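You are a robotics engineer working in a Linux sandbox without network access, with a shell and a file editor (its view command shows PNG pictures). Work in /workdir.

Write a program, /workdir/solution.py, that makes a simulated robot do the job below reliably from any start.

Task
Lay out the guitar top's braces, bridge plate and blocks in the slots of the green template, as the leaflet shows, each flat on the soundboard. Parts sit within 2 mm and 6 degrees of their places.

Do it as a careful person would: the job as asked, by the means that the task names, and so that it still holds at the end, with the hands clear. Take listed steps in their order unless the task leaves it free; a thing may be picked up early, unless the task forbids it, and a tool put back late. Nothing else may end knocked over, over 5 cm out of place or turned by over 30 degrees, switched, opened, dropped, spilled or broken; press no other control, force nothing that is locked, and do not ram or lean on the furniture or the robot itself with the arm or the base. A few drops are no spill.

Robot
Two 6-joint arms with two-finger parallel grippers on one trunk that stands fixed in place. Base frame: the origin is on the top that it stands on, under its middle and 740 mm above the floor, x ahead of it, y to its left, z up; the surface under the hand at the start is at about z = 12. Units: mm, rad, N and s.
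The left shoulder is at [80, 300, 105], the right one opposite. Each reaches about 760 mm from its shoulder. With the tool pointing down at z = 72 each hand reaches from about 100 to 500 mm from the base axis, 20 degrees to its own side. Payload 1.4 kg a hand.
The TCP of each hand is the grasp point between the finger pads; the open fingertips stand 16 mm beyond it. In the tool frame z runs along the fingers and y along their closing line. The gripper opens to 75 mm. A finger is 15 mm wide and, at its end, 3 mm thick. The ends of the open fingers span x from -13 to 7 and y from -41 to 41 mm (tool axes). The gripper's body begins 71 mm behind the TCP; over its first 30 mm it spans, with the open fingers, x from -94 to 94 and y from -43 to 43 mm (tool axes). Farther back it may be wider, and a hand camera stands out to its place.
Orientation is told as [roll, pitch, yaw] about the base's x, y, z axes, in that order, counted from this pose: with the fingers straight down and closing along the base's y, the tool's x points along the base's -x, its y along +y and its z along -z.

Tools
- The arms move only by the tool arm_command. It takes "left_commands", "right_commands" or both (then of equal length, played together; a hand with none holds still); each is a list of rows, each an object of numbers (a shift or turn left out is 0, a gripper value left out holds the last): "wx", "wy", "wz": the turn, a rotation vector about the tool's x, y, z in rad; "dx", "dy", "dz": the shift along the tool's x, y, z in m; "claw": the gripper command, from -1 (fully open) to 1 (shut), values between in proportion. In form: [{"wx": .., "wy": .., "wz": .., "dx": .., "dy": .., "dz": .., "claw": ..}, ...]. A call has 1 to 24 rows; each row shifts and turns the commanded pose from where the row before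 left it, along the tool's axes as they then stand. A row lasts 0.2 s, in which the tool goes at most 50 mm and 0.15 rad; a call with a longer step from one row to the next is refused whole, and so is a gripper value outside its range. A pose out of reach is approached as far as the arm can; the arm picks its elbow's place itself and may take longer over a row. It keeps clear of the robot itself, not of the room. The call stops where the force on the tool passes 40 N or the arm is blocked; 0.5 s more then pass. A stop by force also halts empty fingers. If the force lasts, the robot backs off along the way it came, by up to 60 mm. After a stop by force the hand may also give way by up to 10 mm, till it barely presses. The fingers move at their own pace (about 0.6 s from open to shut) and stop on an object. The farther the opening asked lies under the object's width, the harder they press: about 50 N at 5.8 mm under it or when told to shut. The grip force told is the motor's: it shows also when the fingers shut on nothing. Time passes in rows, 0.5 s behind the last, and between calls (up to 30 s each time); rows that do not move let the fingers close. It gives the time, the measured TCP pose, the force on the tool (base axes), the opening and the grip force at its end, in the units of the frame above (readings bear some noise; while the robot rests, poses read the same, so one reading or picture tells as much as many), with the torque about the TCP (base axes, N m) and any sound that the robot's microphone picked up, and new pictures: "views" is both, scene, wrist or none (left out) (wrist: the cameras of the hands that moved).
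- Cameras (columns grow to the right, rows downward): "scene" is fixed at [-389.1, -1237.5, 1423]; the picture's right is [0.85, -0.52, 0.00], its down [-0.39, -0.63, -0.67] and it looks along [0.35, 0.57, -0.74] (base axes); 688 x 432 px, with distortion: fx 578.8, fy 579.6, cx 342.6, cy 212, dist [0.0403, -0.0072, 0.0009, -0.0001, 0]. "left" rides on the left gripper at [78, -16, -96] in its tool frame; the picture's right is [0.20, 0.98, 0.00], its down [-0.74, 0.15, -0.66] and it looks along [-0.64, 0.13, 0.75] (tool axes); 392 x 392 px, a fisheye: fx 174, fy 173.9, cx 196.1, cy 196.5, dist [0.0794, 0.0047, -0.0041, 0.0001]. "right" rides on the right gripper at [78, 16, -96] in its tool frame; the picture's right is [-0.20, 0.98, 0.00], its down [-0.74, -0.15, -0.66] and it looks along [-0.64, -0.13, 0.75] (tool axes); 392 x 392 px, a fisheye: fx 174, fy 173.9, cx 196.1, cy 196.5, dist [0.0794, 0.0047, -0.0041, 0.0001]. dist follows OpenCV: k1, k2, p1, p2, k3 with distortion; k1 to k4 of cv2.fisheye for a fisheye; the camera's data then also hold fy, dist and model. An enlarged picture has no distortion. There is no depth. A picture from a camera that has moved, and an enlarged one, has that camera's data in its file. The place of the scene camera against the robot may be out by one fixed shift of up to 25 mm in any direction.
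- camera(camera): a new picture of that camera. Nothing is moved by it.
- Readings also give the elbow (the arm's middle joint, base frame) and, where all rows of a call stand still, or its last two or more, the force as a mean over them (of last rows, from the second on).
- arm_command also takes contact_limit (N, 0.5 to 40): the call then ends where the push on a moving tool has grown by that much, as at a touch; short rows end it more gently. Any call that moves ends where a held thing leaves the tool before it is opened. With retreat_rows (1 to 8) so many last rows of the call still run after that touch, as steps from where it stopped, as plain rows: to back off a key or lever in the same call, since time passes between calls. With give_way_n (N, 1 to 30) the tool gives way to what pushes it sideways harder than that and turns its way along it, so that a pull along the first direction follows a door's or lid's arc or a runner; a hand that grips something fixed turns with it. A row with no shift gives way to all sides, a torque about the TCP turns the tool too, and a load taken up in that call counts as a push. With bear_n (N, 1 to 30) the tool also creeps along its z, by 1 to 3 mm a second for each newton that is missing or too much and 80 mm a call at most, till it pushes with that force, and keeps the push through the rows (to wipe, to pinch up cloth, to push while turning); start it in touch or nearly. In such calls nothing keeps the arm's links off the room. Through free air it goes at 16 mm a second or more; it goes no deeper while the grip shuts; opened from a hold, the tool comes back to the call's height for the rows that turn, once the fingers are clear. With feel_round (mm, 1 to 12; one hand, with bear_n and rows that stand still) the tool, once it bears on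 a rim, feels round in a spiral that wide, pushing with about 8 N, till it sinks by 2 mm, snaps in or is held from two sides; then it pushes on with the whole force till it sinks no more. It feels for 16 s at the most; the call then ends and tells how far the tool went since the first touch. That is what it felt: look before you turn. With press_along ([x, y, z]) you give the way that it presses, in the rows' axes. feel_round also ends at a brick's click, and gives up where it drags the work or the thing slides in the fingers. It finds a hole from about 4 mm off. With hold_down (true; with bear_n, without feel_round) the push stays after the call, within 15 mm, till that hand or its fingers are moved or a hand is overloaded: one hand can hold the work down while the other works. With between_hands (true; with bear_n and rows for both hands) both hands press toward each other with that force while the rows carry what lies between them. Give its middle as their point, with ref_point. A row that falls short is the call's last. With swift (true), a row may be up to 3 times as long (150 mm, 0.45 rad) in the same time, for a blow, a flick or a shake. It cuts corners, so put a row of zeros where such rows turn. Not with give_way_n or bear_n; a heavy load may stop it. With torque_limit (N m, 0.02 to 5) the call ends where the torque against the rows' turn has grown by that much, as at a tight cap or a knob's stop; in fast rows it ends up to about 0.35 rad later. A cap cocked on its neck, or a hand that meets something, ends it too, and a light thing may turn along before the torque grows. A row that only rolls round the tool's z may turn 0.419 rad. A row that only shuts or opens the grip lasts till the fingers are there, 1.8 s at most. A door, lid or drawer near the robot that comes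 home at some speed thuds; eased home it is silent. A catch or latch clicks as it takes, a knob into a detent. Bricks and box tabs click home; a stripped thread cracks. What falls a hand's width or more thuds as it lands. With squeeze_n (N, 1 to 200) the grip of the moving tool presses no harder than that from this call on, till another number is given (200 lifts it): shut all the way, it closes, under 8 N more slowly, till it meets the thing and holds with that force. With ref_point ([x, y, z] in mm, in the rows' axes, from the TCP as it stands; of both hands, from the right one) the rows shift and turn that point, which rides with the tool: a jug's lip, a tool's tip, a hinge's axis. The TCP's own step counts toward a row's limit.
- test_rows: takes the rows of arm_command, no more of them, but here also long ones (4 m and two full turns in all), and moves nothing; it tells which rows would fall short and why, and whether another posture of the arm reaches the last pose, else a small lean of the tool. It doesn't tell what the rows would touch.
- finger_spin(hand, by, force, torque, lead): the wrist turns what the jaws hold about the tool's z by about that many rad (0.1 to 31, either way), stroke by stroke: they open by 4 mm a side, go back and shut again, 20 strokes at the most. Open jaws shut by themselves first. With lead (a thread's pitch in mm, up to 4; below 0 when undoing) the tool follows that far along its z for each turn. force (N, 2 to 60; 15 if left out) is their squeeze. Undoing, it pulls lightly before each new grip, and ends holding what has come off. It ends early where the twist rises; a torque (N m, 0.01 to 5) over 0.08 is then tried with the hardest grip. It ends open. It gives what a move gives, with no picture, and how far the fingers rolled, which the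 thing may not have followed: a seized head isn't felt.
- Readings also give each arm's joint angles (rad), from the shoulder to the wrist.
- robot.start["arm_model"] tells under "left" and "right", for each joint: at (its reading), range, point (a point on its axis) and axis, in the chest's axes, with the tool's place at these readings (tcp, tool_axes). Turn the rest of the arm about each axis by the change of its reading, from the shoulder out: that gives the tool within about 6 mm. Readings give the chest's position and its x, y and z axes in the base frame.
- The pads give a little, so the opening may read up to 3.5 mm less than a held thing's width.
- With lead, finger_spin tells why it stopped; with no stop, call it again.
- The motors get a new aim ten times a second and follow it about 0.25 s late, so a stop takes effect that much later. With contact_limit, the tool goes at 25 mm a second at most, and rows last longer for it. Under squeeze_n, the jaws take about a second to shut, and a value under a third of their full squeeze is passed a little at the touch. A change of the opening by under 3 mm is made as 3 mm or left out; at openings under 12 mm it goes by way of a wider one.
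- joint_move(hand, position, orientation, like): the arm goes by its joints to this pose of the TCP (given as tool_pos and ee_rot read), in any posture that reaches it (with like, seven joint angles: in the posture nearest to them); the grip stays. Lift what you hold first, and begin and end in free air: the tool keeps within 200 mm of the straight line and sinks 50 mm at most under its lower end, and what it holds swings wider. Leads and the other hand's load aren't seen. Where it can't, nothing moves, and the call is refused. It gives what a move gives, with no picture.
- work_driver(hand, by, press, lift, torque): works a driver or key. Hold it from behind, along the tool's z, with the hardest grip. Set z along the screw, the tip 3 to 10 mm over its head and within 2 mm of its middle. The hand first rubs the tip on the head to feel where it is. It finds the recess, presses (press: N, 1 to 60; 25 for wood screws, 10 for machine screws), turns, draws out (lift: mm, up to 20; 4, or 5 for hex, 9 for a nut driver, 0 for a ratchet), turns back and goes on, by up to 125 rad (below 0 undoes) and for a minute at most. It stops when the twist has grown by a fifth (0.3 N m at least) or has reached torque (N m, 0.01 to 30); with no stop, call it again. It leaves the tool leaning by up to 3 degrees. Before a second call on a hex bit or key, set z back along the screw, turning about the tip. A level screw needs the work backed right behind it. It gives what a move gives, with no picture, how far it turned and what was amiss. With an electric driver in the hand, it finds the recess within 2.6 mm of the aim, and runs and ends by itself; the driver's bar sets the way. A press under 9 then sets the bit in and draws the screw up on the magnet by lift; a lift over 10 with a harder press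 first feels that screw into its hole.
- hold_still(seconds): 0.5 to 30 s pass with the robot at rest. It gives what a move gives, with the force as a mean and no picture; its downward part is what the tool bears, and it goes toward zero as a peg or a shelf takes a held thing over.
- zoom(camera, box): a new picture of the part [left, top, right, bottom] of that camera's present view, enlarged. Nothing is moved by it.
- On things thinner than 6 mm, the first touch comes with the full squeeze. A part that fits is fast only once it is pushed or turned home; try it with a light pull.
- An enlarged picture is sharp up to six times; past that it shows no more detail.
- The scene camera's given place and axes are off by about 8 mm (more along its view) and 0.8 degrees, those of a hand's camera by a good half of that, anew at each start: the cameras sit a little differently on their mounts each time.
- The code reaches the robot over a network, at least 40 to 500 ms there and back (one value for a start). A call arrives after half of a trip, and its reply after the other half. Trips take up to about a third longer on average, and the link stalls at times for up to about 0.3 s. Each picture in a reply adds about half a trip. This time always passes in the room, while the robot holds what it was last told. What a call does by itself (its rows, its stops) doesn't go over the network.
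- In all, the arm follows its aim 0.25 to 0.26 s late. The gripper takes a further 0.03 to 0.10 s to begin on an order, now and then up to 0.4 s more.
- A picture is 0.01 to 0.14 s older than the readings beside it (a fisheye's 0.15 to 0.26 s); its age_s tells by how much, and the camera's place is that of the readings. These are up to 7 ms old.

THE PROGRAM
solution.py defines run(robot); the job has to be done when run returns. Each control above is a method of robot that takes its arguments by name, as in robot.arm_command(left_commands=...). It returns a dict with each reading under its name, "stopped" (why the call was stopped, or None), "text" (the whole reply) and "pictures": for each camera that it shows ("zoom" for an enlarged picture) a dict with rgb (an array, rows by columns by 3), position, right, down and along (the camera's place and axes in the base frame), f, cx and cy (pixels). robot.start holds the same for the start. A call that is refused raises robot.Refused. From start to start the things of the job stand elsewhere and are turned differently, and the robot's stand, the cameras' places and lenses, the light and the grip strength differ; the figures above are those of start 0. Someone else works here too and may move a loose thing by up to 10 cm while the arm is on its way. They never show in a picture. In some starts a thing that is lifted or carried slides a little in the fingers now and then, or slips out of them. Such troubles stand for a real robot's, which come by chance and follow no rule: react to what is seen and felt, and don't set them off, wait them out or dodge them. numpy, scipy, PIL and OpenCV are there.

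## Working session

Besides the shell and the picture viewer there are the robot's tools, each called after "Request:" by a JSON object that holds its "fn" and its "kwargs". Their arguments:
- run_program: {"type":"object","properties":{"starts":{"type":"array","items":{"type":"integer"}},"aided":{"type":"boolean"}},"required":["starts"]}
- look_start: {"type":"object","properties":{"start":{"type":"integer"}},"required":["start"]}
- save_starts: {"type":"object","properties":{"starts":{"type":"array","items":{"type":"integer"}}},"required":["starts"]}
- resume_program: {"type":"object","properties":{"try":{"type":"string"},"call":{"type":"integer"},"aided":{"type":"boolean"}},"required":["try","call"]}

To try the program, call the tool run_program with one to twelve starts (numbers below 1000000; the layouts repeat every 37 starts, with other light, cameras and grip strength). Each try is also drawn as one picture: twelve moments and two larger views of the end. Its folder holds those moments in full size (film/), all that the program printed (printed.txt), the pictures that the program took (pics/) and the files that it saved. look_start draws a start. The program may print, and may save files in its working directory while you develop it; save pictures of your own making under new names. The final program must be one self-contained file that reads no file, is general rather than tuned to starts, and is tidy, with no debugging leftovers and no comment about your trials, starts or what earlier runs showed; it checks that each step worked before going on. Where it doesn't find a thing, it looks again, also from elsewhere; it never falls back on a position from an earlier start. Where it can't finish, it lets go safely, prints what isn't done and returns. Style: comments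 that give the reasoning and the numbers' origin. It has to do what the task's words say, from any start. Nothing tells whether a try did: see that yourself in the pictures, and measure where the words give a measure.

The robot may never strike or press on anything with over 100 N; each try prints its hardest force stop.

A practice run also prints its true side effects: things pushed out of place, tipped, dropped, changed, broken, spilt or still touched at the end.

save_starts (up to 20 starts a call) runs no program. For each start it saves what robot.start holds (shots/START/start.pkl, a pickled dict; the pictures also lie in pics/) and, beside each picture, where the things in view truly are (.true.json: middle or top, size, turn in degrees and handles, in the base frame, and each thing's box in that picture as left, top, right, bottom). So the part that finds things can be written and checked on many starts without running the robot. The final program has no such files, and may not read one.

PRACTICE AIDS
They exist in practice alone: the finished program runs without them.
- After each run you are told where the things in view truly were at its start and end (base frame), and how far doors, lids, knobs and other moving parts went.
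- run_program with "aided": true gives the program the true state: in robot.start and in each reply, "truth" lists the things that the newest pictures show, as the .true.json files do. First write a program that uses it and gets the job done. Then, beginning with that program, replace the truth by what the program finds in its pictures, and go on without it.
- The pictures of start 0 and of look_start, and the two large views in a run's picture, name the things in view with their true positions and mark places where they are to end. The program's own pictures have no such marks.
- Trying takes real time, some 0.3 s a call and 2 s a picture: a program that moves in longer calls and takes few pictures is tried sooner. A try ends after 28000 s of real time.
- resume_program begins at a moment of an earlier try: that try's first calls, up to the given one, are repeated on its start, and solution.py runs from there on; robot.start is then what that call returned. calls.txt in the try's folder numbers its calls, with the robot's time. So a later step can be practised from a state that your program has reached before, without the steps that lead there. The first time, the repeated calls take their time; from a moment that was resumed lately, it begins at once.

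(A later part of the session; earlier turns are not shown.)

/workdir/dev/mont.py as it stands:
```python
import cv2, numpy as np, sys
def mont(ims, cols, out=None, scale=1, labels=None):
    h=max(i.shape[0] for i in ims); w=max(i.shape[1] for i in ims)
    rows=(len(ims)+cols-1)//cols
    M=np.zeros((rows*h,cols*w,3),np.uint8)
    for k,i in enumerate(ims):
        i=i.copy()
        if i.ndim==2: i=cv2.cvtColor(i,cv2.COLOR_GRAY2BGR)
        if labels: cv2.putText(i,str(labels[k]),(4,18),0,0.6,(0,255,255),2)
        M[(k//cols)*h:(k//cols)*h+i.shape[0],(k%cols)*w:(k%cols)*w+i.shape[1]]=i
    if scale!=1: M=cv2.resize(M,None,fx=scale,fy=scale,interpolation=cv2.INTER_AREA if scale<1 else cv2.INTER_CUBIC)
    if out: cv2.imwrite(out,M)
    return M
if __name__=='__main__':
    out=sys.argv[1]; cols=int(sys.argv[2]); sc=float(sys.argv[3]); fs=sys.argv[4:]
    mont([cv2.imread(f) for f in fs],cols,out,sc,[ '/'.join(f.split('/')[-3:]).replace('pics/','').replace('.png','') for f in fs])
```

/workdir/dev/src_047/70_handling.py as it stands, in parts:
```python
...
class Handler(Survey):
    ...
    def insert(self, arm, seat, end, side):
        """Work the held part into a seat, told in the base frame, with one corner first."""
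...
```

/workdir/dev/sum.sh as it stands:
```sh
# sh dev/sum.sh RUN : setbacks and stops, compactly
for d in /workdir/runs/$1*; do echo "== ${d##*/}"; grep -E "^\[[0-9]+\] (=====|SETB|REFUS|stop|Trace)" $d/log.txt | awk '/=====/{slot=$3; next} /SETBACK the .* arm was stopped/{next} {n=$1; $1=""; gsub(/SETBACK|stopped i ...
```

Request:
{"fn": "run_program", "kwargs": {"starts": [45,46,47,48,49,50,51,52,53,54,55,56]}}

```text
start 45: the program ran to its end; ended at 2096 s after 1049 calls; force stops 0; side effects: none; picture: runs/047_start45/film.png
truly, at the start (base frame, mm): lower cross brace middle [585.0, 118.0, 8.0], turned -100.0 degrees; upper cross brace middle [251.0, -491.0, 8.0], turned 175.0 degrees; transverse bar middle [203.0, -14.0, 8.0], turned -169.0 degrees; flat brace middle [246.0, 66.0, 3.0], turned -11.0 degrees; long tone bar middle [233.0, -639.0, 7.0], turned 13.0 degrees; short tone bar middle [286.0, -559.0, 7.0], turned -6.0 degrees; long finger brace middle [371.0, 106.0, 6.0], turned -96.0 degrees; short finger brace middle [382.0, -16.0, 6.0], turned -134.0 degrees; long finger brace middle [248.0, -708.0, 6.0], turned 166.0 degrees; short finger brace middle [332.0, -707.0, 6.0], turned -140.0 degrees; bridge plate middle [419.0, -597.0, 10.0], turned 0.0 degrees; neck block middle [443.0, 40.0, 29.0], turned -1.0 degrees; end block middle [312.0, 188.0, 33.0], turned -25.0 degrees; pickup cover middle [429.0, 340.0, 12.0], turned -95.0 degrees; maple spacer middle [359.0, 285.0, 5.0], turned -87.0 degrees; pole piece middle [299.0, 315.0, 19.0], turned -90.0 degrees
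truly, at the end (base frame, mm): lower cross brace middle [382.0, -258.0, 23.0], turned -45.0 degrees; upper cross brace middle [325.0, -259.0, 23.0], turned -135.0 degrees; transverse bar middle [353.0, -116.0, 23.0], turned -180.0 degrees; flat brace middle [353.0, -93.0, 18.0], turned 180.0 degrees; long tone bar middle [341.0, -355.0, 22.0], turned -160.0 degrees; short tone bar middle [384.0, -382.0, 22.0], turned 20.0 degrees; long finger brace middle [440.0, -262.0, 21.0], turned -135.0 degrees; short finger brace middle [467.0, -302.0, 21.0], turned -135.0 degrees; long finger brace middle [268.0, -262.0, 21.0], turned 135.0 degrees; short finger brace middle [242.0, -302.0, 21.0], turned 135.0 degrees; bridge plate middle [354.0, -289.0, 17.0], turned -90.0 degrees; neck block middle [354.0, -66.0, 44.0], turned 90.0 degrees; end block middle [354.0, -438.0, 48.0], turned -90.0 degrees; pole piece middle [299.0, 275.0, 19.0], turned -90.0 degrees; maple spacer middle [359.0, 385.0, 5.0], turned -93.0 degrees; maple spacer middle [359.0, 285.0, 5.0], turned -87.0 degrees
All parts sit in their slots.

start 46: the program ran to its end; ended at 2139 s after 1133 calls; force stops 0; side effects: none; picture: runs/047_start46/film.png
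truly, at the start (base frame, mm): lower cross brace middle [146.0, -44.0, 8.0], turned 108.0 degrees; upper cross brace middle [217.0, -429.0, 8.0], turned 18.0 degrees; transverse bar middle [159.0, 244.0, 8.0], turned -101.0 degrees; flat brace middle [253.0, 124.0, 3.0], turned 0.0 degrees; long tone bar middle [350.0, -595.0, 7.0], turned 97.0 degrees; short tone bar middle [164.0, -556.0, 7.0], turned -172.0 degrees; long finger brace middle [382.0, 288.0, 6.0], turned -165.0 degrees; short finger brace middle [437.0, 183.0, 6.0], turned -19.0 degrees; long finger brace middle [607.0, -437.0, 6.0], turned 114.0 degrees; short finger brace middle [287.0, -544.0, 6.0], turned 8.0 degrees; bridge plate middle [419.0, -497.0, 10.0], turned 0.0 degrees; neck block middle [241.0, 263.0, 29.0], turned 167.0 degrees; end block middle [505.0, 252.0, 33.0], turned 5.0 degrees; maple spacer middle [359.0, 385.0, 5.0], turned -87.0 degrees; pole piece middle [299.0, 375.0, 19.0], turned -90.0 degrees; pickup cover middle [429.0, 440.0, 12.0], turned -95.0 degrees
truly, at the end (base frame, mm): lower cross brace middle [382.0, -158.0, 23.0], turned -45.0 degrees; upper cross brace middle [326.0, -159.0, 23.0], turned -135.0 degrees; transverse bar middle [354.0, -16.0, 23.0], turned 0.0 degrees; flat brace middle [354.0, 7.0, 18.0], turned 180.0 degrees; long tone bar middle [342.0, -255.0, 22.0], turned -160.0 degrees; short tone bar middle [384.0, -282.0, 22.0], turned -160.0 degrees; long finger brace middle [268.0, -163.0, 21.0], turned 135.0 degrees; short finger brace middle [242.0, -202.0, 21.0], turned 135.0 degrees; long finger brace middle [441.0, -162.0, 21.0], turned -135.0 degrees; short finger brace middle [467.0, -201.0, 21.0], turned 45.0 degrees; bridge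 plate middle [354.0, -189.0, 17.0], turned -90.0 degrees; neck block middle [354.0, 33.0, 44.0], turned 90.0 degrees; end block middle [354.0, -338.0, 48.0], turned 90.0 degrees; bar magnet middle [247.0, 630.0, 5.0], turned -86.0 degrees; maple spacer middle [359.0, 485.0, 5.0], turned -93.0 degrees; maple spacer middle [359.0, 385.0, 5.0], turned -87.0 degrees
All parts sit in their slots.

start 47: the program ran to its end; ended at 2198 s after 1005 calls; force stops 0; side effects: none; picture: runs/047_start47/film.png
truly, at the start (base frame, mm): lower cross brace middle [460.0, 10.0, 8.0], turned 180.0 degrees; upper cross brace middle [184.0, -715.0, 8.0], turned -21.0 degrees; transverse bar middle [330.0, 41.0, 8.0], turned 3.0 degrees; flat brace middle [274.0, 93.0, 11.0], turned 1.0 degrees; long tone bar middle [145.0, -379.0, 7.0], turned -87.0 degrees; short tone bar middle [239.0, -505.0, 7.0], turned 6.0 degrees; long finger brace middle [221.0, 157.0, 6.0], turned 147.0 degrees; short finger brace middle [477.0, 124.0, 6.0], turned 135.0 degrees; long finger brace middle [134.0, -564.0, 6.0], turned -43.0 degrees; short finger brace middle [191.0, -592.0, 6.0], turned 87.0 degrees; bridge plate middle [419.0, -597.0, 10.0], turned 0.0 degrees; neck block middle [361.0, 201.0, 29.0], turned -154.0 degrees; end block middle [410.0, 104.0, 33.0], turned -17.0 degrees; pickup cover middle [429.0, 340.0, 12.0], turned -95.0 degrees; maple spacer middle [359.0, 285.0, 5.0], turned -87.0 degrees; pole piece middle [299.0, 315.0, 19.0], turned -90.0 degrees
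truly, at the end (base frame, mm): lower cross brace middle [383.0, -259.0, 23.0], turned -45.0 degrees; upper cross brace middle [326.0, -259.0, 23.0], turned -135.0 degrees; transverse bar middle [354.0, -116.0, 23.0], turned 0.0 degrees; flat brace middle [353.0, -93.0, 18.0], turned -180.0 degrees; long tone bar middle [342.0, -355.0, 22.0], turned 20.0 degrees; short tone bar middle [384.0, -382.0, 22.0], turned 20.0 degrees; long finger brace middle [440.0, -262.0, 21.0], turned 45.0 degrees; short finger brace middle [466.0, -301.0, 21.0], turned -135.0 degrees; bridge plate middle [354.0, -289.0, 17.0], turned -90.0 degrees; neck block middle [354.0, -67.0, 44.0], turned -90.0 degrees; end block middle [354.0, -439.0, 48.0], turned -90.0 degrees; bar magnet middle [247.0, 530.0, 5.0], turned -86.0 degrees; maple spacer middle [359.0, 385.0, 5.0], turned -93.0 degrees; pickup base plate middle [254.0, 695.0, 18.0], turned -90.0 degrees; maple spacer middle [359.0, 285.0, 5.0], turned -87.0 degrees; wound coil middle [334.0, 695.0, 6.0], turned -94.0 degrees
All parts sit in their slots.

start 48: the program ran to its end; ended at 1822 s after 944 calls; force stops 0; side effects: none; picture: runs/047_start48/film.png
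truly, at the start (base frame, mm): lower cross brace middle [215.0, -31.0, 8.0], turned -172.0 degrees; upper cross brace middle [348.0, -519.0, 8.0], turned 1.0 degrees; transverse bar middle [340.0, 201.0, 8.0], turned 10.0 degrees; flat brace middle [223.0, 67.0, 3.0], turned 6.0 degrees; long tone bar middle [165.0, -386.0, 7.0], turned -101.0 degrees; short tone bar middle [203.0, -613.0, 7.0], turned 126.0 degrees; long finger brace middle [224.0, 139.0, 6.0], turned -18.0 degrees; short finger brace middle [384.0, 99.0, 6.0], turned 65.0 degrees; long finger brace middle [330.0, -663.0, 6.0], turned -135.0 degrees; short finger brace middle [305.0, -764.0, 6.0], turned 97.0 degrees; bridge plate middle [421.0, -597.0, 10.0], turned -4.0 degrees; neck block middle [433.0, 25.0, 29.0], turned -147.0 degrees; end block middle [437.0, 116.0, 33.0], turned -47.0 degrees; pickup cover middle [429.0, 340.0, 12.0], turned -95.0 degrees; maple spacer middle [359.0, 285.0, 5.0], turned -87.0 degrees; pole piece middle [299.0, 315.0, 19.0], turned -90.0 degrees
truly, at the end (base frame, mm): lower cross brace middle [382.0, -258.0, 23.0], turned -45.0 degrees; upper cross brace middle [325.0, -259.0, 23.0], turned -135.0 degrees; transverse bar middle [354.0, -116.0, 23.0], turned 0.0 degrees; flat brace middle [353.0, -93.0, 18.0], turned 180.0 degrees; long tone bar middle [342.0, -355.0, 22.0], turned 20.0 degrees; short tone bar middle [383.0, -382.0, 22.0], turned -160.0 degrees; long finger brace middle [268.0, -263.0, 21.0], turned 135.0 degrees; short finger brace middle [466.0, -301.0, 21.0], turned 45.0 degrees; long finger brace middle [440.0, -262.0, 21.0], turned 45.0 degrees; short finger brace middle [242.0, -301.0, 21.0], turned 135.0 degrees; bridge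 plate middle [355.0, -289.0, 17.0], turned -91.0 degrees; neck block middle [354.0, -67.0, 44.0], turned -89.0 degrees; end block middle [354.0, -439.0, 48.0], turned -90.0 degrees; pole piece middle [299.0, 355.0, 19.0], turned -90.0 degrees; pole piece middle [254.0, 275.0, 19.0], turned -90.0 degrees; pole piece middle [299.0, 315.0, 19.0], turned -90.0 degrees
All parts sit in their slots.

start 49: the program ran to its end; ended at 2139 s after 1017 calls; force stops 0; side effects: none; picture: runs/047_start49/film.png
truly, at the start (base frame, mm): lower cross brace middle [285.0, 94.0, 8.0], turned 14.0 degrees; upper cross brace middle [486.0, -553.0, 8.0], turned -80.0 degrees; transverse bar middle [220.0, 306.0, 8.0], turned -179.0 degrees; flat brace middle [399.0, 180.0, 3.0], turned -7.0 degrees; long tone bar middle [263.0, -382.0, 7.0], turned -2.0 degrees; short tone bar middle [280.0, -467.0, 7.0], turned 33.0 degrees; long finger brace middle [454.0, 301.0, 6.0], turned -42.0 degrees; short finger brace middle [511.0, 97.0, 6.0], turned -115.0 degrees; long finger brace middle [71.0, -427.0, 6.0], turned -40.0 degrees; short finger brace middle [110.0, -521.0, 6.0], turned -16.0 degrees; bridge plate middle [419.0, -497.0, 10.0], turned 0.0 degrees; neck block middle [275.0, 243.0, 29.0], turned -92.0 degrees; end block middle [394.0, 244.0, 33.0], turned 29.0 degrees; maple spacer middle [359.0, 385.0, 5.0], turned -87.0 degrees; pole piece middle [299.0, 375.0, 19.0], turned -90.0 degrees; pickup cover middle [429.0, 440.0, 12.0], turned -95.0 degrees
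truly, at the end (base frame, mm): lower cross brace middle [382.0, -158.0, 23.0], turned -45.0 degrees; upper cross brace middle [325.0, -159.0, 23.0], turned -135.0 degrees; transverse bar middle [355.0, -16.0, 23.0], turned 0.0 degrees; flat brace middle [353.0, 7.0, 18.0], turned 0.0 degrees; long tone bar middle [341.0, -255.0, 22.0], turned 20.0 degrees; short tone bar middle [383.0, -282.0, 22.0], turned 20.0 degrees; long finger brace middle [440.0, -162.0, 21.0], turned -135.0 degrees; short finger brace middle [466.0, -201.0, 21.0], turned 45.0 degrees; long finger brace middle [267.0, -162.0, 21.0], turned -45.0 degrees; short finger brace middle [242.0, -201.0, 21.0], turned -45.0 degrees; bridge plate middle [354.0, -189.0, 17.0], turned -90.0 degrees; end block middle [354.0, -339.0, 48.0], turned -90.0 degrees; bar magnet middle [247.0, 630.0, 5.0], turned -86.0 degrees; maple spacer middle [359.0, 485.0, 5.0], turned -93.0 degrees; pickup cover middle [429.0, 440.0, 12.0], turned -95.0 degrees
All parts sit in their slots.

start 50: the program ran to its end; ended at 1870 s after 903 calls; force stops 0; side effects: none; picture: runs/047_start50/film.png
truly, at the start (base frame, mm): lower cross brace middle [358.0, -20.0, 8.0], turned 3.0 degrees; upper cross brace middle [472.0, -484.0, 8.0], turned 178.0 degrees; transverse bar middle [335.0, 32.0, 8.0], turned -6.0 degrees; flat brace middle [210.0, 110.0, 3.0], turned -1.0 degrees; long tone bar middle [227.0, -540.0, 7.0], turned 9.0 degrees; short tone bar middle [92.0, -620.0, 7.0], turned 26.0 degrees; long finger brace middle [175.0, 210.0, 6.0], turned 10.0 degrees; short finger brace middle [205.0, 41.0, 6.0], turned -60.0 degrees; long finger brace middle [604.0, -578.0, 6.0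], turned -151.0 degrees; short finger brace middle [292.0, -627.0, 6.0], turned -80.0 degrees; bridge plate middle [419.0, -597.0, 10.0], turned 0.0 degrees; neck block middle [583.0, 54.0, 29.0], turned -90.0 degrees; end block middle [353.0, 150.0, 33.0], turned 3.0 degrees; pickup cover middle [429.0, 340.0, 12.0], turned -95.0 degrees; maple spacer middle [359.0, 285.0, 5.0], turned -87.0 degrees; pole piece middle [299.0, 315.0, 19.0], turned -90.0 degrees
truly, at the end (base frame, mm): lower cross brace middle [382.0, -258.0, 23.0], turned -45.0 degrees; upper cross brace middle [325.0, -259.0, 23.0], turned -135.0 degrees; transverse bar middle [354.0, -116.0, 23.0], turned 0.0 degrees; flat brace middle [353.0, -93.0, 18.0], turned 180.0 degrees; long tone bar middle [341.0, -356.0, 22.0], turned -160.0 degrees; short tone bar middle [383.0, -382.0, 22.0], turned -160.0 degrees; long finger brace middle [268.0, -263.0, 21.0], turned 136.0 degrees; short finger brace middle [241.0, -301.0, 21.0], turned 136.0 degrees; long finger brace middle [441.0, -262.0, 21.0], turned -135.0 degrees; short finger brace middle [466.0, -302.0, 21.0], turned 45.0 degrees; bridge plate middle [354.0, -289.0, 17.0], turned -91.0 degrees; neck block middle [354.0, -67.0, 44.0], turned -89.0 degrees; end block middle [354.0, -439.0, 48.0], turned -90.0 degrees; maple spacer middle [359.0, 385.0, 5.0], turned -93.0 degrees; maple spacer middle [359.0, 285.0, 5.0], turned -87.0 degrees; pickup cover middle [429.0, 340.0, 12.0], turned -95.0 degrees
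All parts sit in their slots.

start 51: the program ran to its end; ended at 2068 s after 1068 calls; force stops 0; side effects: none; picture: runs/047_start51/film.png
truly, at the start (base frame, mm): lower cross brace middle [345.0, -19.0, 8.0], turned -3.0 degrees; upper cross brace middle [472.0, -480.0, 8.0], turned -6.0 degrees; transverse bar middle [313.0, 26.0, 8.0], turned 1.0 degrees; flat brace middle [206.0, 92.0, 7.0], turned 35.0 degrees; long tone bar middle [300.0, -612.0, 7.0], turned -30.0 degrees; short tone bar middle [135.0, -341.0, 7.0], turned 84.0 degrees; long finger brace middle [322.0, 211.0, 6.0], turned -144.0 degrees; short finger brace middle [570.0, 102.0, 6.0], turned 66.0 degrees; long finger brace middle [231.0, -509.0, 6.0], turned -154.0 degrees; short finger brace middle [348.0, -726.0, 6.0], turned 143.0 degrees; bridge plate middle [419.0, -597.0, 10.0], turned 0.0 degrees; neck block middle [474.0, 137.0, 29.0], turned -13.0 degrees; end block middle [461.0, 51.0, 33.0], turned 7.0 degrees; pickup cover middle [429.0, 340.0, 12.0], turned -95.0 degrees; maple spacer middle [359.0, 285.0, 5.0], turned -87.0 degrees; pole piece middle [299.0, 315.0, 19.0], turned -90.0 degrees
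truly, at the end (base frame, mm): lower cross brace middle [382.0, -258.0, 23.0], turned -45.0 degrees; upper cross brace middle [326.0, -259.0, 23.0], turned -135.0 degrees; transverse bar middle [353.0, -116.0, 23.0], turned 0.0 degrees; flat brace middle [353.0, -93.0, 18.0], turned 0.0 degrees; long tone bar middle [342.0, -355.0, 22.0], turned 20.0 degrees; short tone bar middle [384.0, -382.0, 22.0], turned -160.0 degrees; long finger brace middle [267.0, -262.0, 21.0], turned 135.0 degrees; short finger brace middle [466.0, -302.0, 21.0], turned -135.0 degrees; long finger brace middle [440.0, -263.0, 21.0], turned -135.0 degrees; short finger brace middle [242.0, -302.0, 21.0], turned 135.0 degrees; bridge plate middle [354.0, -289.0, 17.0], turned -90.0 degrees; neck block middle [354.0, -68.0, 44.0], turned 90.0 degrees; end block middle [354.0, -437.0, 48.0], turned -90.0 degrees; pole piece middle [254.0, 395.0, 19.0], turned -90.0 degrees; pole piece middle [254.0, 355.0, 19.0], turned -90.0 degrees; bar magnet middle [247.0, 530.0, 5.0], turned -86.0 degrees
All parts sit in their slots.

start 52: the program ran to its end; ended at 1951 s after 1076 calls; force stops 0; side effects: none; picture: runs/047_start52/film.png
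truly, at the start (base frame, mm): lower cross brace middle [377.0, -94.0, 8.0], turned 177.0 degrees; upper cross brace middle [358.0, -571.0, 8.0], turned -180.0 degrees; transverse bar middle [240.0, -52.0, 8.0], turned 2.0 degrees; flat brace middle [143.0, -114.0, 3.0], turned 15.0 degrees; long tone bar middle [262.0, -732.0, 7.0], turned 5.0 degrees; short tone bar middle [275.0, -652.0, 7.0], turned -32.0 degrees; short finger brace middle [404.0, 102.0, 6.0], turned 148.0 degrees; long finger brace middle [49.0, -495.0, 6.0], turned -51.0 degrees; short finger brace middle [504.0, -669.0, 6.0], turned 168.0 degrees; bridge plate middle [419.0, -697.0, 10.0], turned 0.0 degrees; neck block middle [114.0, 20.0, 29.0], turned -45.0 degrees; end block middle [350.0, 51.0, 33.0], turned -25.0 degrees; pickup cover middle [429.0, 240.0, 12.0], turned -95.0 degrees; maple spacer middle [359.0, 285.0, 5.0], turned -93.0 degrees; pole piece middle [299.0, 295.0, 19.0], turned -90.0 degrees; pole piece middle [299.0, 255.0, 19.0], turned -90.0 degrees
truly, at the end (base frame, mm): lower cross brace middle [382.0, -358.0, 23.0], turned -45.0 degrees; upper cross brace middle [325.0, -359.0, 23.0], turned -135.0 degrees; transverse bar middle [353.0, -216.0, 23.0], turned 0.0 degrees; flat brace middle [353.0, -193.0, 18.0], turned 0.0 degrees; long tone bar middle [342.0, -455.0, 22.0], turned -160.0 degrees; short tone bar middle [384.0, -482.0, 22.0], turned 20.0 degrees; long finger brace middle [268.0, -362.0, 21.0], turned 135.0 degrees; short finger brace middle [241.0, -401.0, 21.0], turned 135.0 degrees; long finger brace middle [440.0, -362.0, 21.0], turned 45.0 degrees; short finger brace middle [466.0, -402.0, 21.0], turned -135.0 degrees; bridge plate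 middle [354.0, -389.0, 17.0], turned -91.0 degrees; neck block middle [354.0, -167.0, 44.0], turned -90.0 degrees; end block middle [354.0, -538.0, 48.0], turned -90.0 degrees; bar magnet middle [247.0, 430.0, 5.0], turned -86.0 degrees; pickup base plate middle [254.0, 595.0, 18.0], turned -90.0 degrees; pole piece middle [254.0, 295.0, 19.0], turned -90.0 degrees
All parts sit in their slots.

start 53: the program ran to its end; ended at 1875 s after 918 calls; force stops 0; side effects: none; picture: runs/047_start53/film.png
truly, at the start (base frame, mm): lower cross brace middle [381.0, -21.0, 8.0], turned 2.0 degrees; upper cross brace middle [341.0, -473.0, 8.0], turned 3.0 degrees; transverse bar middle [445.0, 34.0, 8.0], turned 5.0 degrees; flat brace middle [302.0, 136.0, 3.0], turned -15.0 degrees; long tone bar middle [245.0, -630.0, 7.0], turned 178.0 degrees; short tone bar middle [85.0, -486.0, 7.0], turned -149.0 degrees; long finger brace middle [153.0, 212.0, 6.0], turned 118.0 degrees; short finger brace middle [254.0, 30.0, 6.0], turned -147.0 degrees; long finger brace middle [423.0, -725.0, 6.0], turned 157.0 degrees; short finger brace middle [266.0, -567.0, 6.0], turned -73.0 degrees; bridge plate middle [422.0, -594.0, 10.0], turned -2.0 degrees; neck block middle [482.0, 233.0, 29.0], turned 53.0 degrees; end block middle [407.0, 100.0, 33.0], turned 2.0 degrees; pickup cover middle [429.0, 340.0, 12.0], turned -95.0 degrees; maple spacer middle [359.0, 285.0, 5.0], turned -87.0 degrees; pole piece middle [299.0, 315.0, 19.0], turned -90.0 degrees
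truly, at the end (base frame, mm): lower cross brace middle [382.0, -258.0, 23.0], turned -45.0 degrees; upper cross brace middle [325.0, -259.0, 23.0], turned -135.0 degrees; transverse bar middle [355.0, -116.0, 23.0], turned 0.0 degrees; flat brace middle [353.0, -93.0, 18.0], turned 180.0 degrees; long tone bar middle [342.0, -356.0, 22.0], turned -160.0 degrees; short tone bar middle [385.0, -382.0, 22.0], turned -160.0 degrees; long finger brace middle [268.0, -262.0, 21.0], turned 135.0 degrees; short finger brace middle [241.0, -301.0, 21.0], turned 135.0 degrees; long finger brace middle [441.0, -262.0, 21.0], turned -135.0 degrees; short finger brace middle [466.0, -302.0, 21.0], turned 45.0 degrees; bridge plate middle [354.0, -289.0, 17.0], turned -90.0 degrees; neck block middle [354.0, -67.0, 44.0], turned 90.0 degrees; end block middle [354.0, -439.0, 48.0], turned -90.0 degrees; bar magnet middle [247.0, 530.0, 5.0], turned -86.0 degrees; pickup base plate middle [254.0, 695.0, 18.0], turned -90.0 degrees; maple spacer middle [359.0, 385.0, 5.0], turned -93.0 degrees
All parts sit in their slots.

start 54: the program ran to its end; ended at 1759 s after 927 calls; force stops 0; side effects: none; picture: runs/047_start54/film.png
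truly, at the start (base frame, mm): lower cross brace middle [230.0, 120.0, 8.0], turned -180.0 degrees; upper cross brace middle [167.0, -504.0, 8.0], turned 171.0 degrees; transverse bar middle [172.0, -9.0, 8.0], turned 176.0 degrees; flat brace middle [222.0, 61.0, 4.0], turned 15.0 degrees; long tone bar middle [61.0, -636.0, 7.0], turned -80.0 degrees; short tone bar middle [351.0, -542.0, 7.0], turned 114.0 degrees; long finger brace middle [111.0, 195.0, 6.0], turned 30.0 degrees; short finger brace middle [303.0, 167.0, 6.0], turned -60.0 degrees; long finger brace middle [155.0, -585.0, 6.0], turned -9.0 degrees; short finger brace middle [491.0, -528.0, 6.0], turned -154.0 degrees; bridge plate middle [421.0, -598.0, 10.0], turned 5.0 degrees; neck block middle [580.0, 91.0, 29.0], turned 83.0 degrees; end block middle [500.0, 157.0, 33.0], turned -17.0 degrees; pickup cover middle [429.0, 340.0, 12.0], turned -95.0 degrees; maple spacer middle [359.0, 285.0, 5.0], turned -87.0 degrees; pole piece middle [299.0, 315.0, 19.0], turned -90.0 degrees
truly, at the end (base frame, mm): lower cross brace middle [383.0, -259.0, 23.0], turned -45.0 degrees; upper cross brace middle [326.0, -259.0, 23.0], turned -135.0 degrees; transverse bar middle [353.0, -116.0, 23.0], turned 0.0 degrees; flat brace middle [353.0, -93.0, 18.0], turned 0.0 degrees; long tone bar middle [341.0, -356.0, 22.0], turned 20.0 degrees; short tone bar middle [384.0, -382.0, 22.0], turned -160.0 degrees; long finger brace middle [268.0, -263.0, 21.0], turned -45.0 degrees; short finger brace middle [242.0, -302.0, 21.0], turned 136.0 degrees; long finger brace middle [441.0, -262.0, 21.0], turned 45.0 degrees; short finger brace middle [466.0, -301.0, 21.0], turned -135.0 degrees; bridge plate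 middle [354.0, -289.0, 17.0], turned -90.0 degrees; neck block middle [354.0, -67.0, 44.0], turned 90.0 degrees; end block middle [354.0, -437.0, 48.0], turned 90.0 degrees; pole piece middle [254.0, 395.0, 19.0], turned -90.0 degrees; pole piece middle [254.0, 355.0, 19.0], turned -90.0 degrees; pole piece middle [299.0, 395.0, 19.0], turned -90.0 degrees
All parts sit in their slots.

start 55: the program ran to its end; ended at 1840 s after 957 calls; force stops 0; side effects: none; picture: runs/047_start55/film.png
truly, at the start (base frame, mm): lower cross brace middle [460.0, 72.0, 8.0], turned 172.0 degrees; upper cross brace middle [184.0, -536.0, 8.0], turned 110.0 degrees; transverse bar middle [579.0, 232.0, 8.0], turned -20.0 degrees; flat brace middle [269.0, 136.0, 3.0], turned 15.0 degrees; long tone bar middle [363.0, -615.0, 7.0], turned 24.0 degrees; short tone bar middle [584.0, -475.0, 7.0], turned 27.0 degrees; long finger brace middle [31.0, 123.0, 6.0], turned -108.0 degrees; short finger brace middle [152.0, 32.0, 6.0], turned -10.0 degrees; long finger brace middle [317.0, -522.0, 6.0], turned -178.0 degrees; short finger brace middle [262.0, -420.0, 6.0], turned -95.0 degrees; bridge plate middle [419.0, -497.0, 10.0], turned 0.0 degrees; neck block middle [294.0, 318.0, 29.0], turned 4.0 degrees; end block middle [422.0, 245.0, 33.0], turned -41.0 degrees; maple spacer middle [359.0, 385.0, 5.0], turned -87.0 degrees; pole piece middle [299.0, 375.0, 19.0], turned -90.0 degrees; pickup cover middle [429.0, 440.0, 12.0], turned -95.0 degrees
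truly, at the end (base frame, mm): lower cross brace middle [382.0, -158.0, 23.0], turned -45.0 degrees; upper cross brace middle [325.0, -159.0, 23.0], turned -135.0 degrees; transverse bar middle [354.0, -16.0, 23.0], turned 0.0 degrees; flat brace middle [354.0, 7.0, 18.0], turned 0.0 degrees; long tone bar middle [341.0, -255.0, 22.0], turned -160.0 degrees; short tone bar middle [385.0, -282.0, 22.0], turned 20.0 degrees; long finger brace middle [440.0, -163.0, 21.0], turned -135.0 degrees; short finger brace middle [467.0, -201.0, 21.0], turned 45.0 degrees; bridge plate middle [354.0, -189.0, 17.0], turned -90.0 degrees; neck block middle [354.0, 32.0, 44.0], turned -90.0 degrees; end block middle [354.0, -338.0, 48.0], turned 90.0 degrees; bar magnet middle [247.0, 630.0, 5.0], turned -86.0 degrees; maple spacer middle [359.0, 485.0, 5.0], turned -93.0 degrees; maple spacer middle [359.0, 385.0, 5.0], turned -87.0 degrees; pickup cover middle [429.0, 440.0, 12.0], turned -95.0 degrees
All parts sit in their slots.

start 56: the program ran to its end; ended at 2085 s after 913 calls; force stops 0; side effects: none; picture: runs/047_start56/film.png
truly, at the start (base frame, mm): lower cross brace middle [257.0, -2.0, 8.0], turned 1.0 degrees; upper cross brace middle [181.0, -550.0, 8.0], turned 87.0 degrees; transverse bar middle [580.0, 165.0, 8.0], turned 86.0 degrees; flat brace middle [194.0, 65.0, 8.0], turned 17.0 degrees; long tone bar middle [508.0, -604.0, 7.0], turned -63.0 degrees; short tone bar middle [296.0, -589.0, 7.0], turned -16.0 degrees; long finger brace middle [357.0, 186.0, 6.0], turned 64.0 degrees; short finger brace middle [418.0, 5.0, 6.0], turned -93.0 degrees; long finger brace middle [244.0, -688.0, 6.0], turned 137.0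 degrees; short finger brace middle [397.0, -706.0, 6.0], turned -158.0 degrees; bridge plate middle [424.0, -594.0, 10.0], turned -2.0 degrees; neck block middle [463.0, 10.0, 29.0], turned -8.0 degrees; end block middle [434.0, 144.0, 33.0], turned -24.0 degrees; pickup cover middle [429.0, 340.0, 12.0], turned -95.0 degrees; maple spacer middle [359.0, 285.0, 5.0], turned -87.0 degrees; pole piece middle [299.0, 315.0, 19.0], turned -90.0 degrees
truly, at the end (base frame, mm): lower cross brace middle [382.0, -259.0, 23.0], turned -45.0 degrees; upper cross brace middle [325.0, -258.0, 23.0], turned -135.0 degrees; transverse bar middle [354.0, -116.0, 23.0], turned 0.0 degrees; flat brace middle [353.0, -93.0, 18.0], turned 0.0 degrees; long tone bar middle [342.0, -355.0, 22.0], turned 20.0 degrees; short tone bar middle [383.0, -382.0, 22.0], turned 20.0 degrees; long finger brace middle [440.0, -262.0, 21.0], turned 45.0 degrees; short finger brace middle [466.0, -301.0, 21.0], turned -135.0 degrees; long finger brace middle [267.0, -263.0, 21.0], turned 135.0 degrees; short finger brace middle [241.0, -301.0, 21.0], turned 135.0 degrees; bridge plate middle [354.0, -289.0, 17.0], turned -90.0 degrees; neck block middle [354.0, -67.0, 44.0], turned -90.0 degrees; end block middle [354.0, -438.0, 48.0], turned -89.0 degrees; pole piece middle [254.0, 395.0, 19.0], turned -90.0 degrees; pole piece middle [254.0, 355.0, 19.0], turned -90.0 degrees; pole piece middle [299.0, 395.0, 19.0], turned -90.0 degrees
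All parts sit in their slots.
```

```bash
cd /workdir; sh dev/sum.sh 047 | cut -c1-520; rm -f view/a.png; python - <<'EOF'
import sys,glob,cv2
sys.path.insert(0,'dev')
from mont import mont
ims=[]
for s in (47,49,55):
    f=sorted(glob.glob(f'runs/047_start{s}/film/*'))
    print(f[-3:])
    for g in f[-2:]:
        im=cv2.imread(g); ims.append(cv2.resize(im,(760,int(760*im.shape[0]/im.shape[1])),interpolation=cv2.INTER_AREA))
mont(ims,2,'view/a.png')
EOF
```

```text
== 047_start45
[460]2:  lower cross is not where it was
== 047_start46
[188]0:  fingers missed flat; [396]2:  lower cross is not where it was; [659]5:  short finger is not where it was
== 047_start47

== 047_start48

== 047_start49

== 047_start50

== 047_start51
[175]0:  fingers missed flat
== 047_start52
[442]3:  upper cross does not go into its slot
== 047_start53

== 047_start54

== 047_start55
[420]4:  long finger is not where it was
== 047_start56

['runs/047_start47/film/09_1521s.png', 'runs/047_start47/film/10_1878s.png', 'runs/047_start47/film/11_2198s.png']
['runs/047_start49/film/09_1445s.png', 'runs/047_start49/film/10_1782s.png', 'runs/047_start49/film/11_2139s.png']
['runs/047_start55/film/09_1337s.png', 'runs/047_start55/film/10_1566s.png', 'runs/047_start55/film/11_1840s.png']
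```

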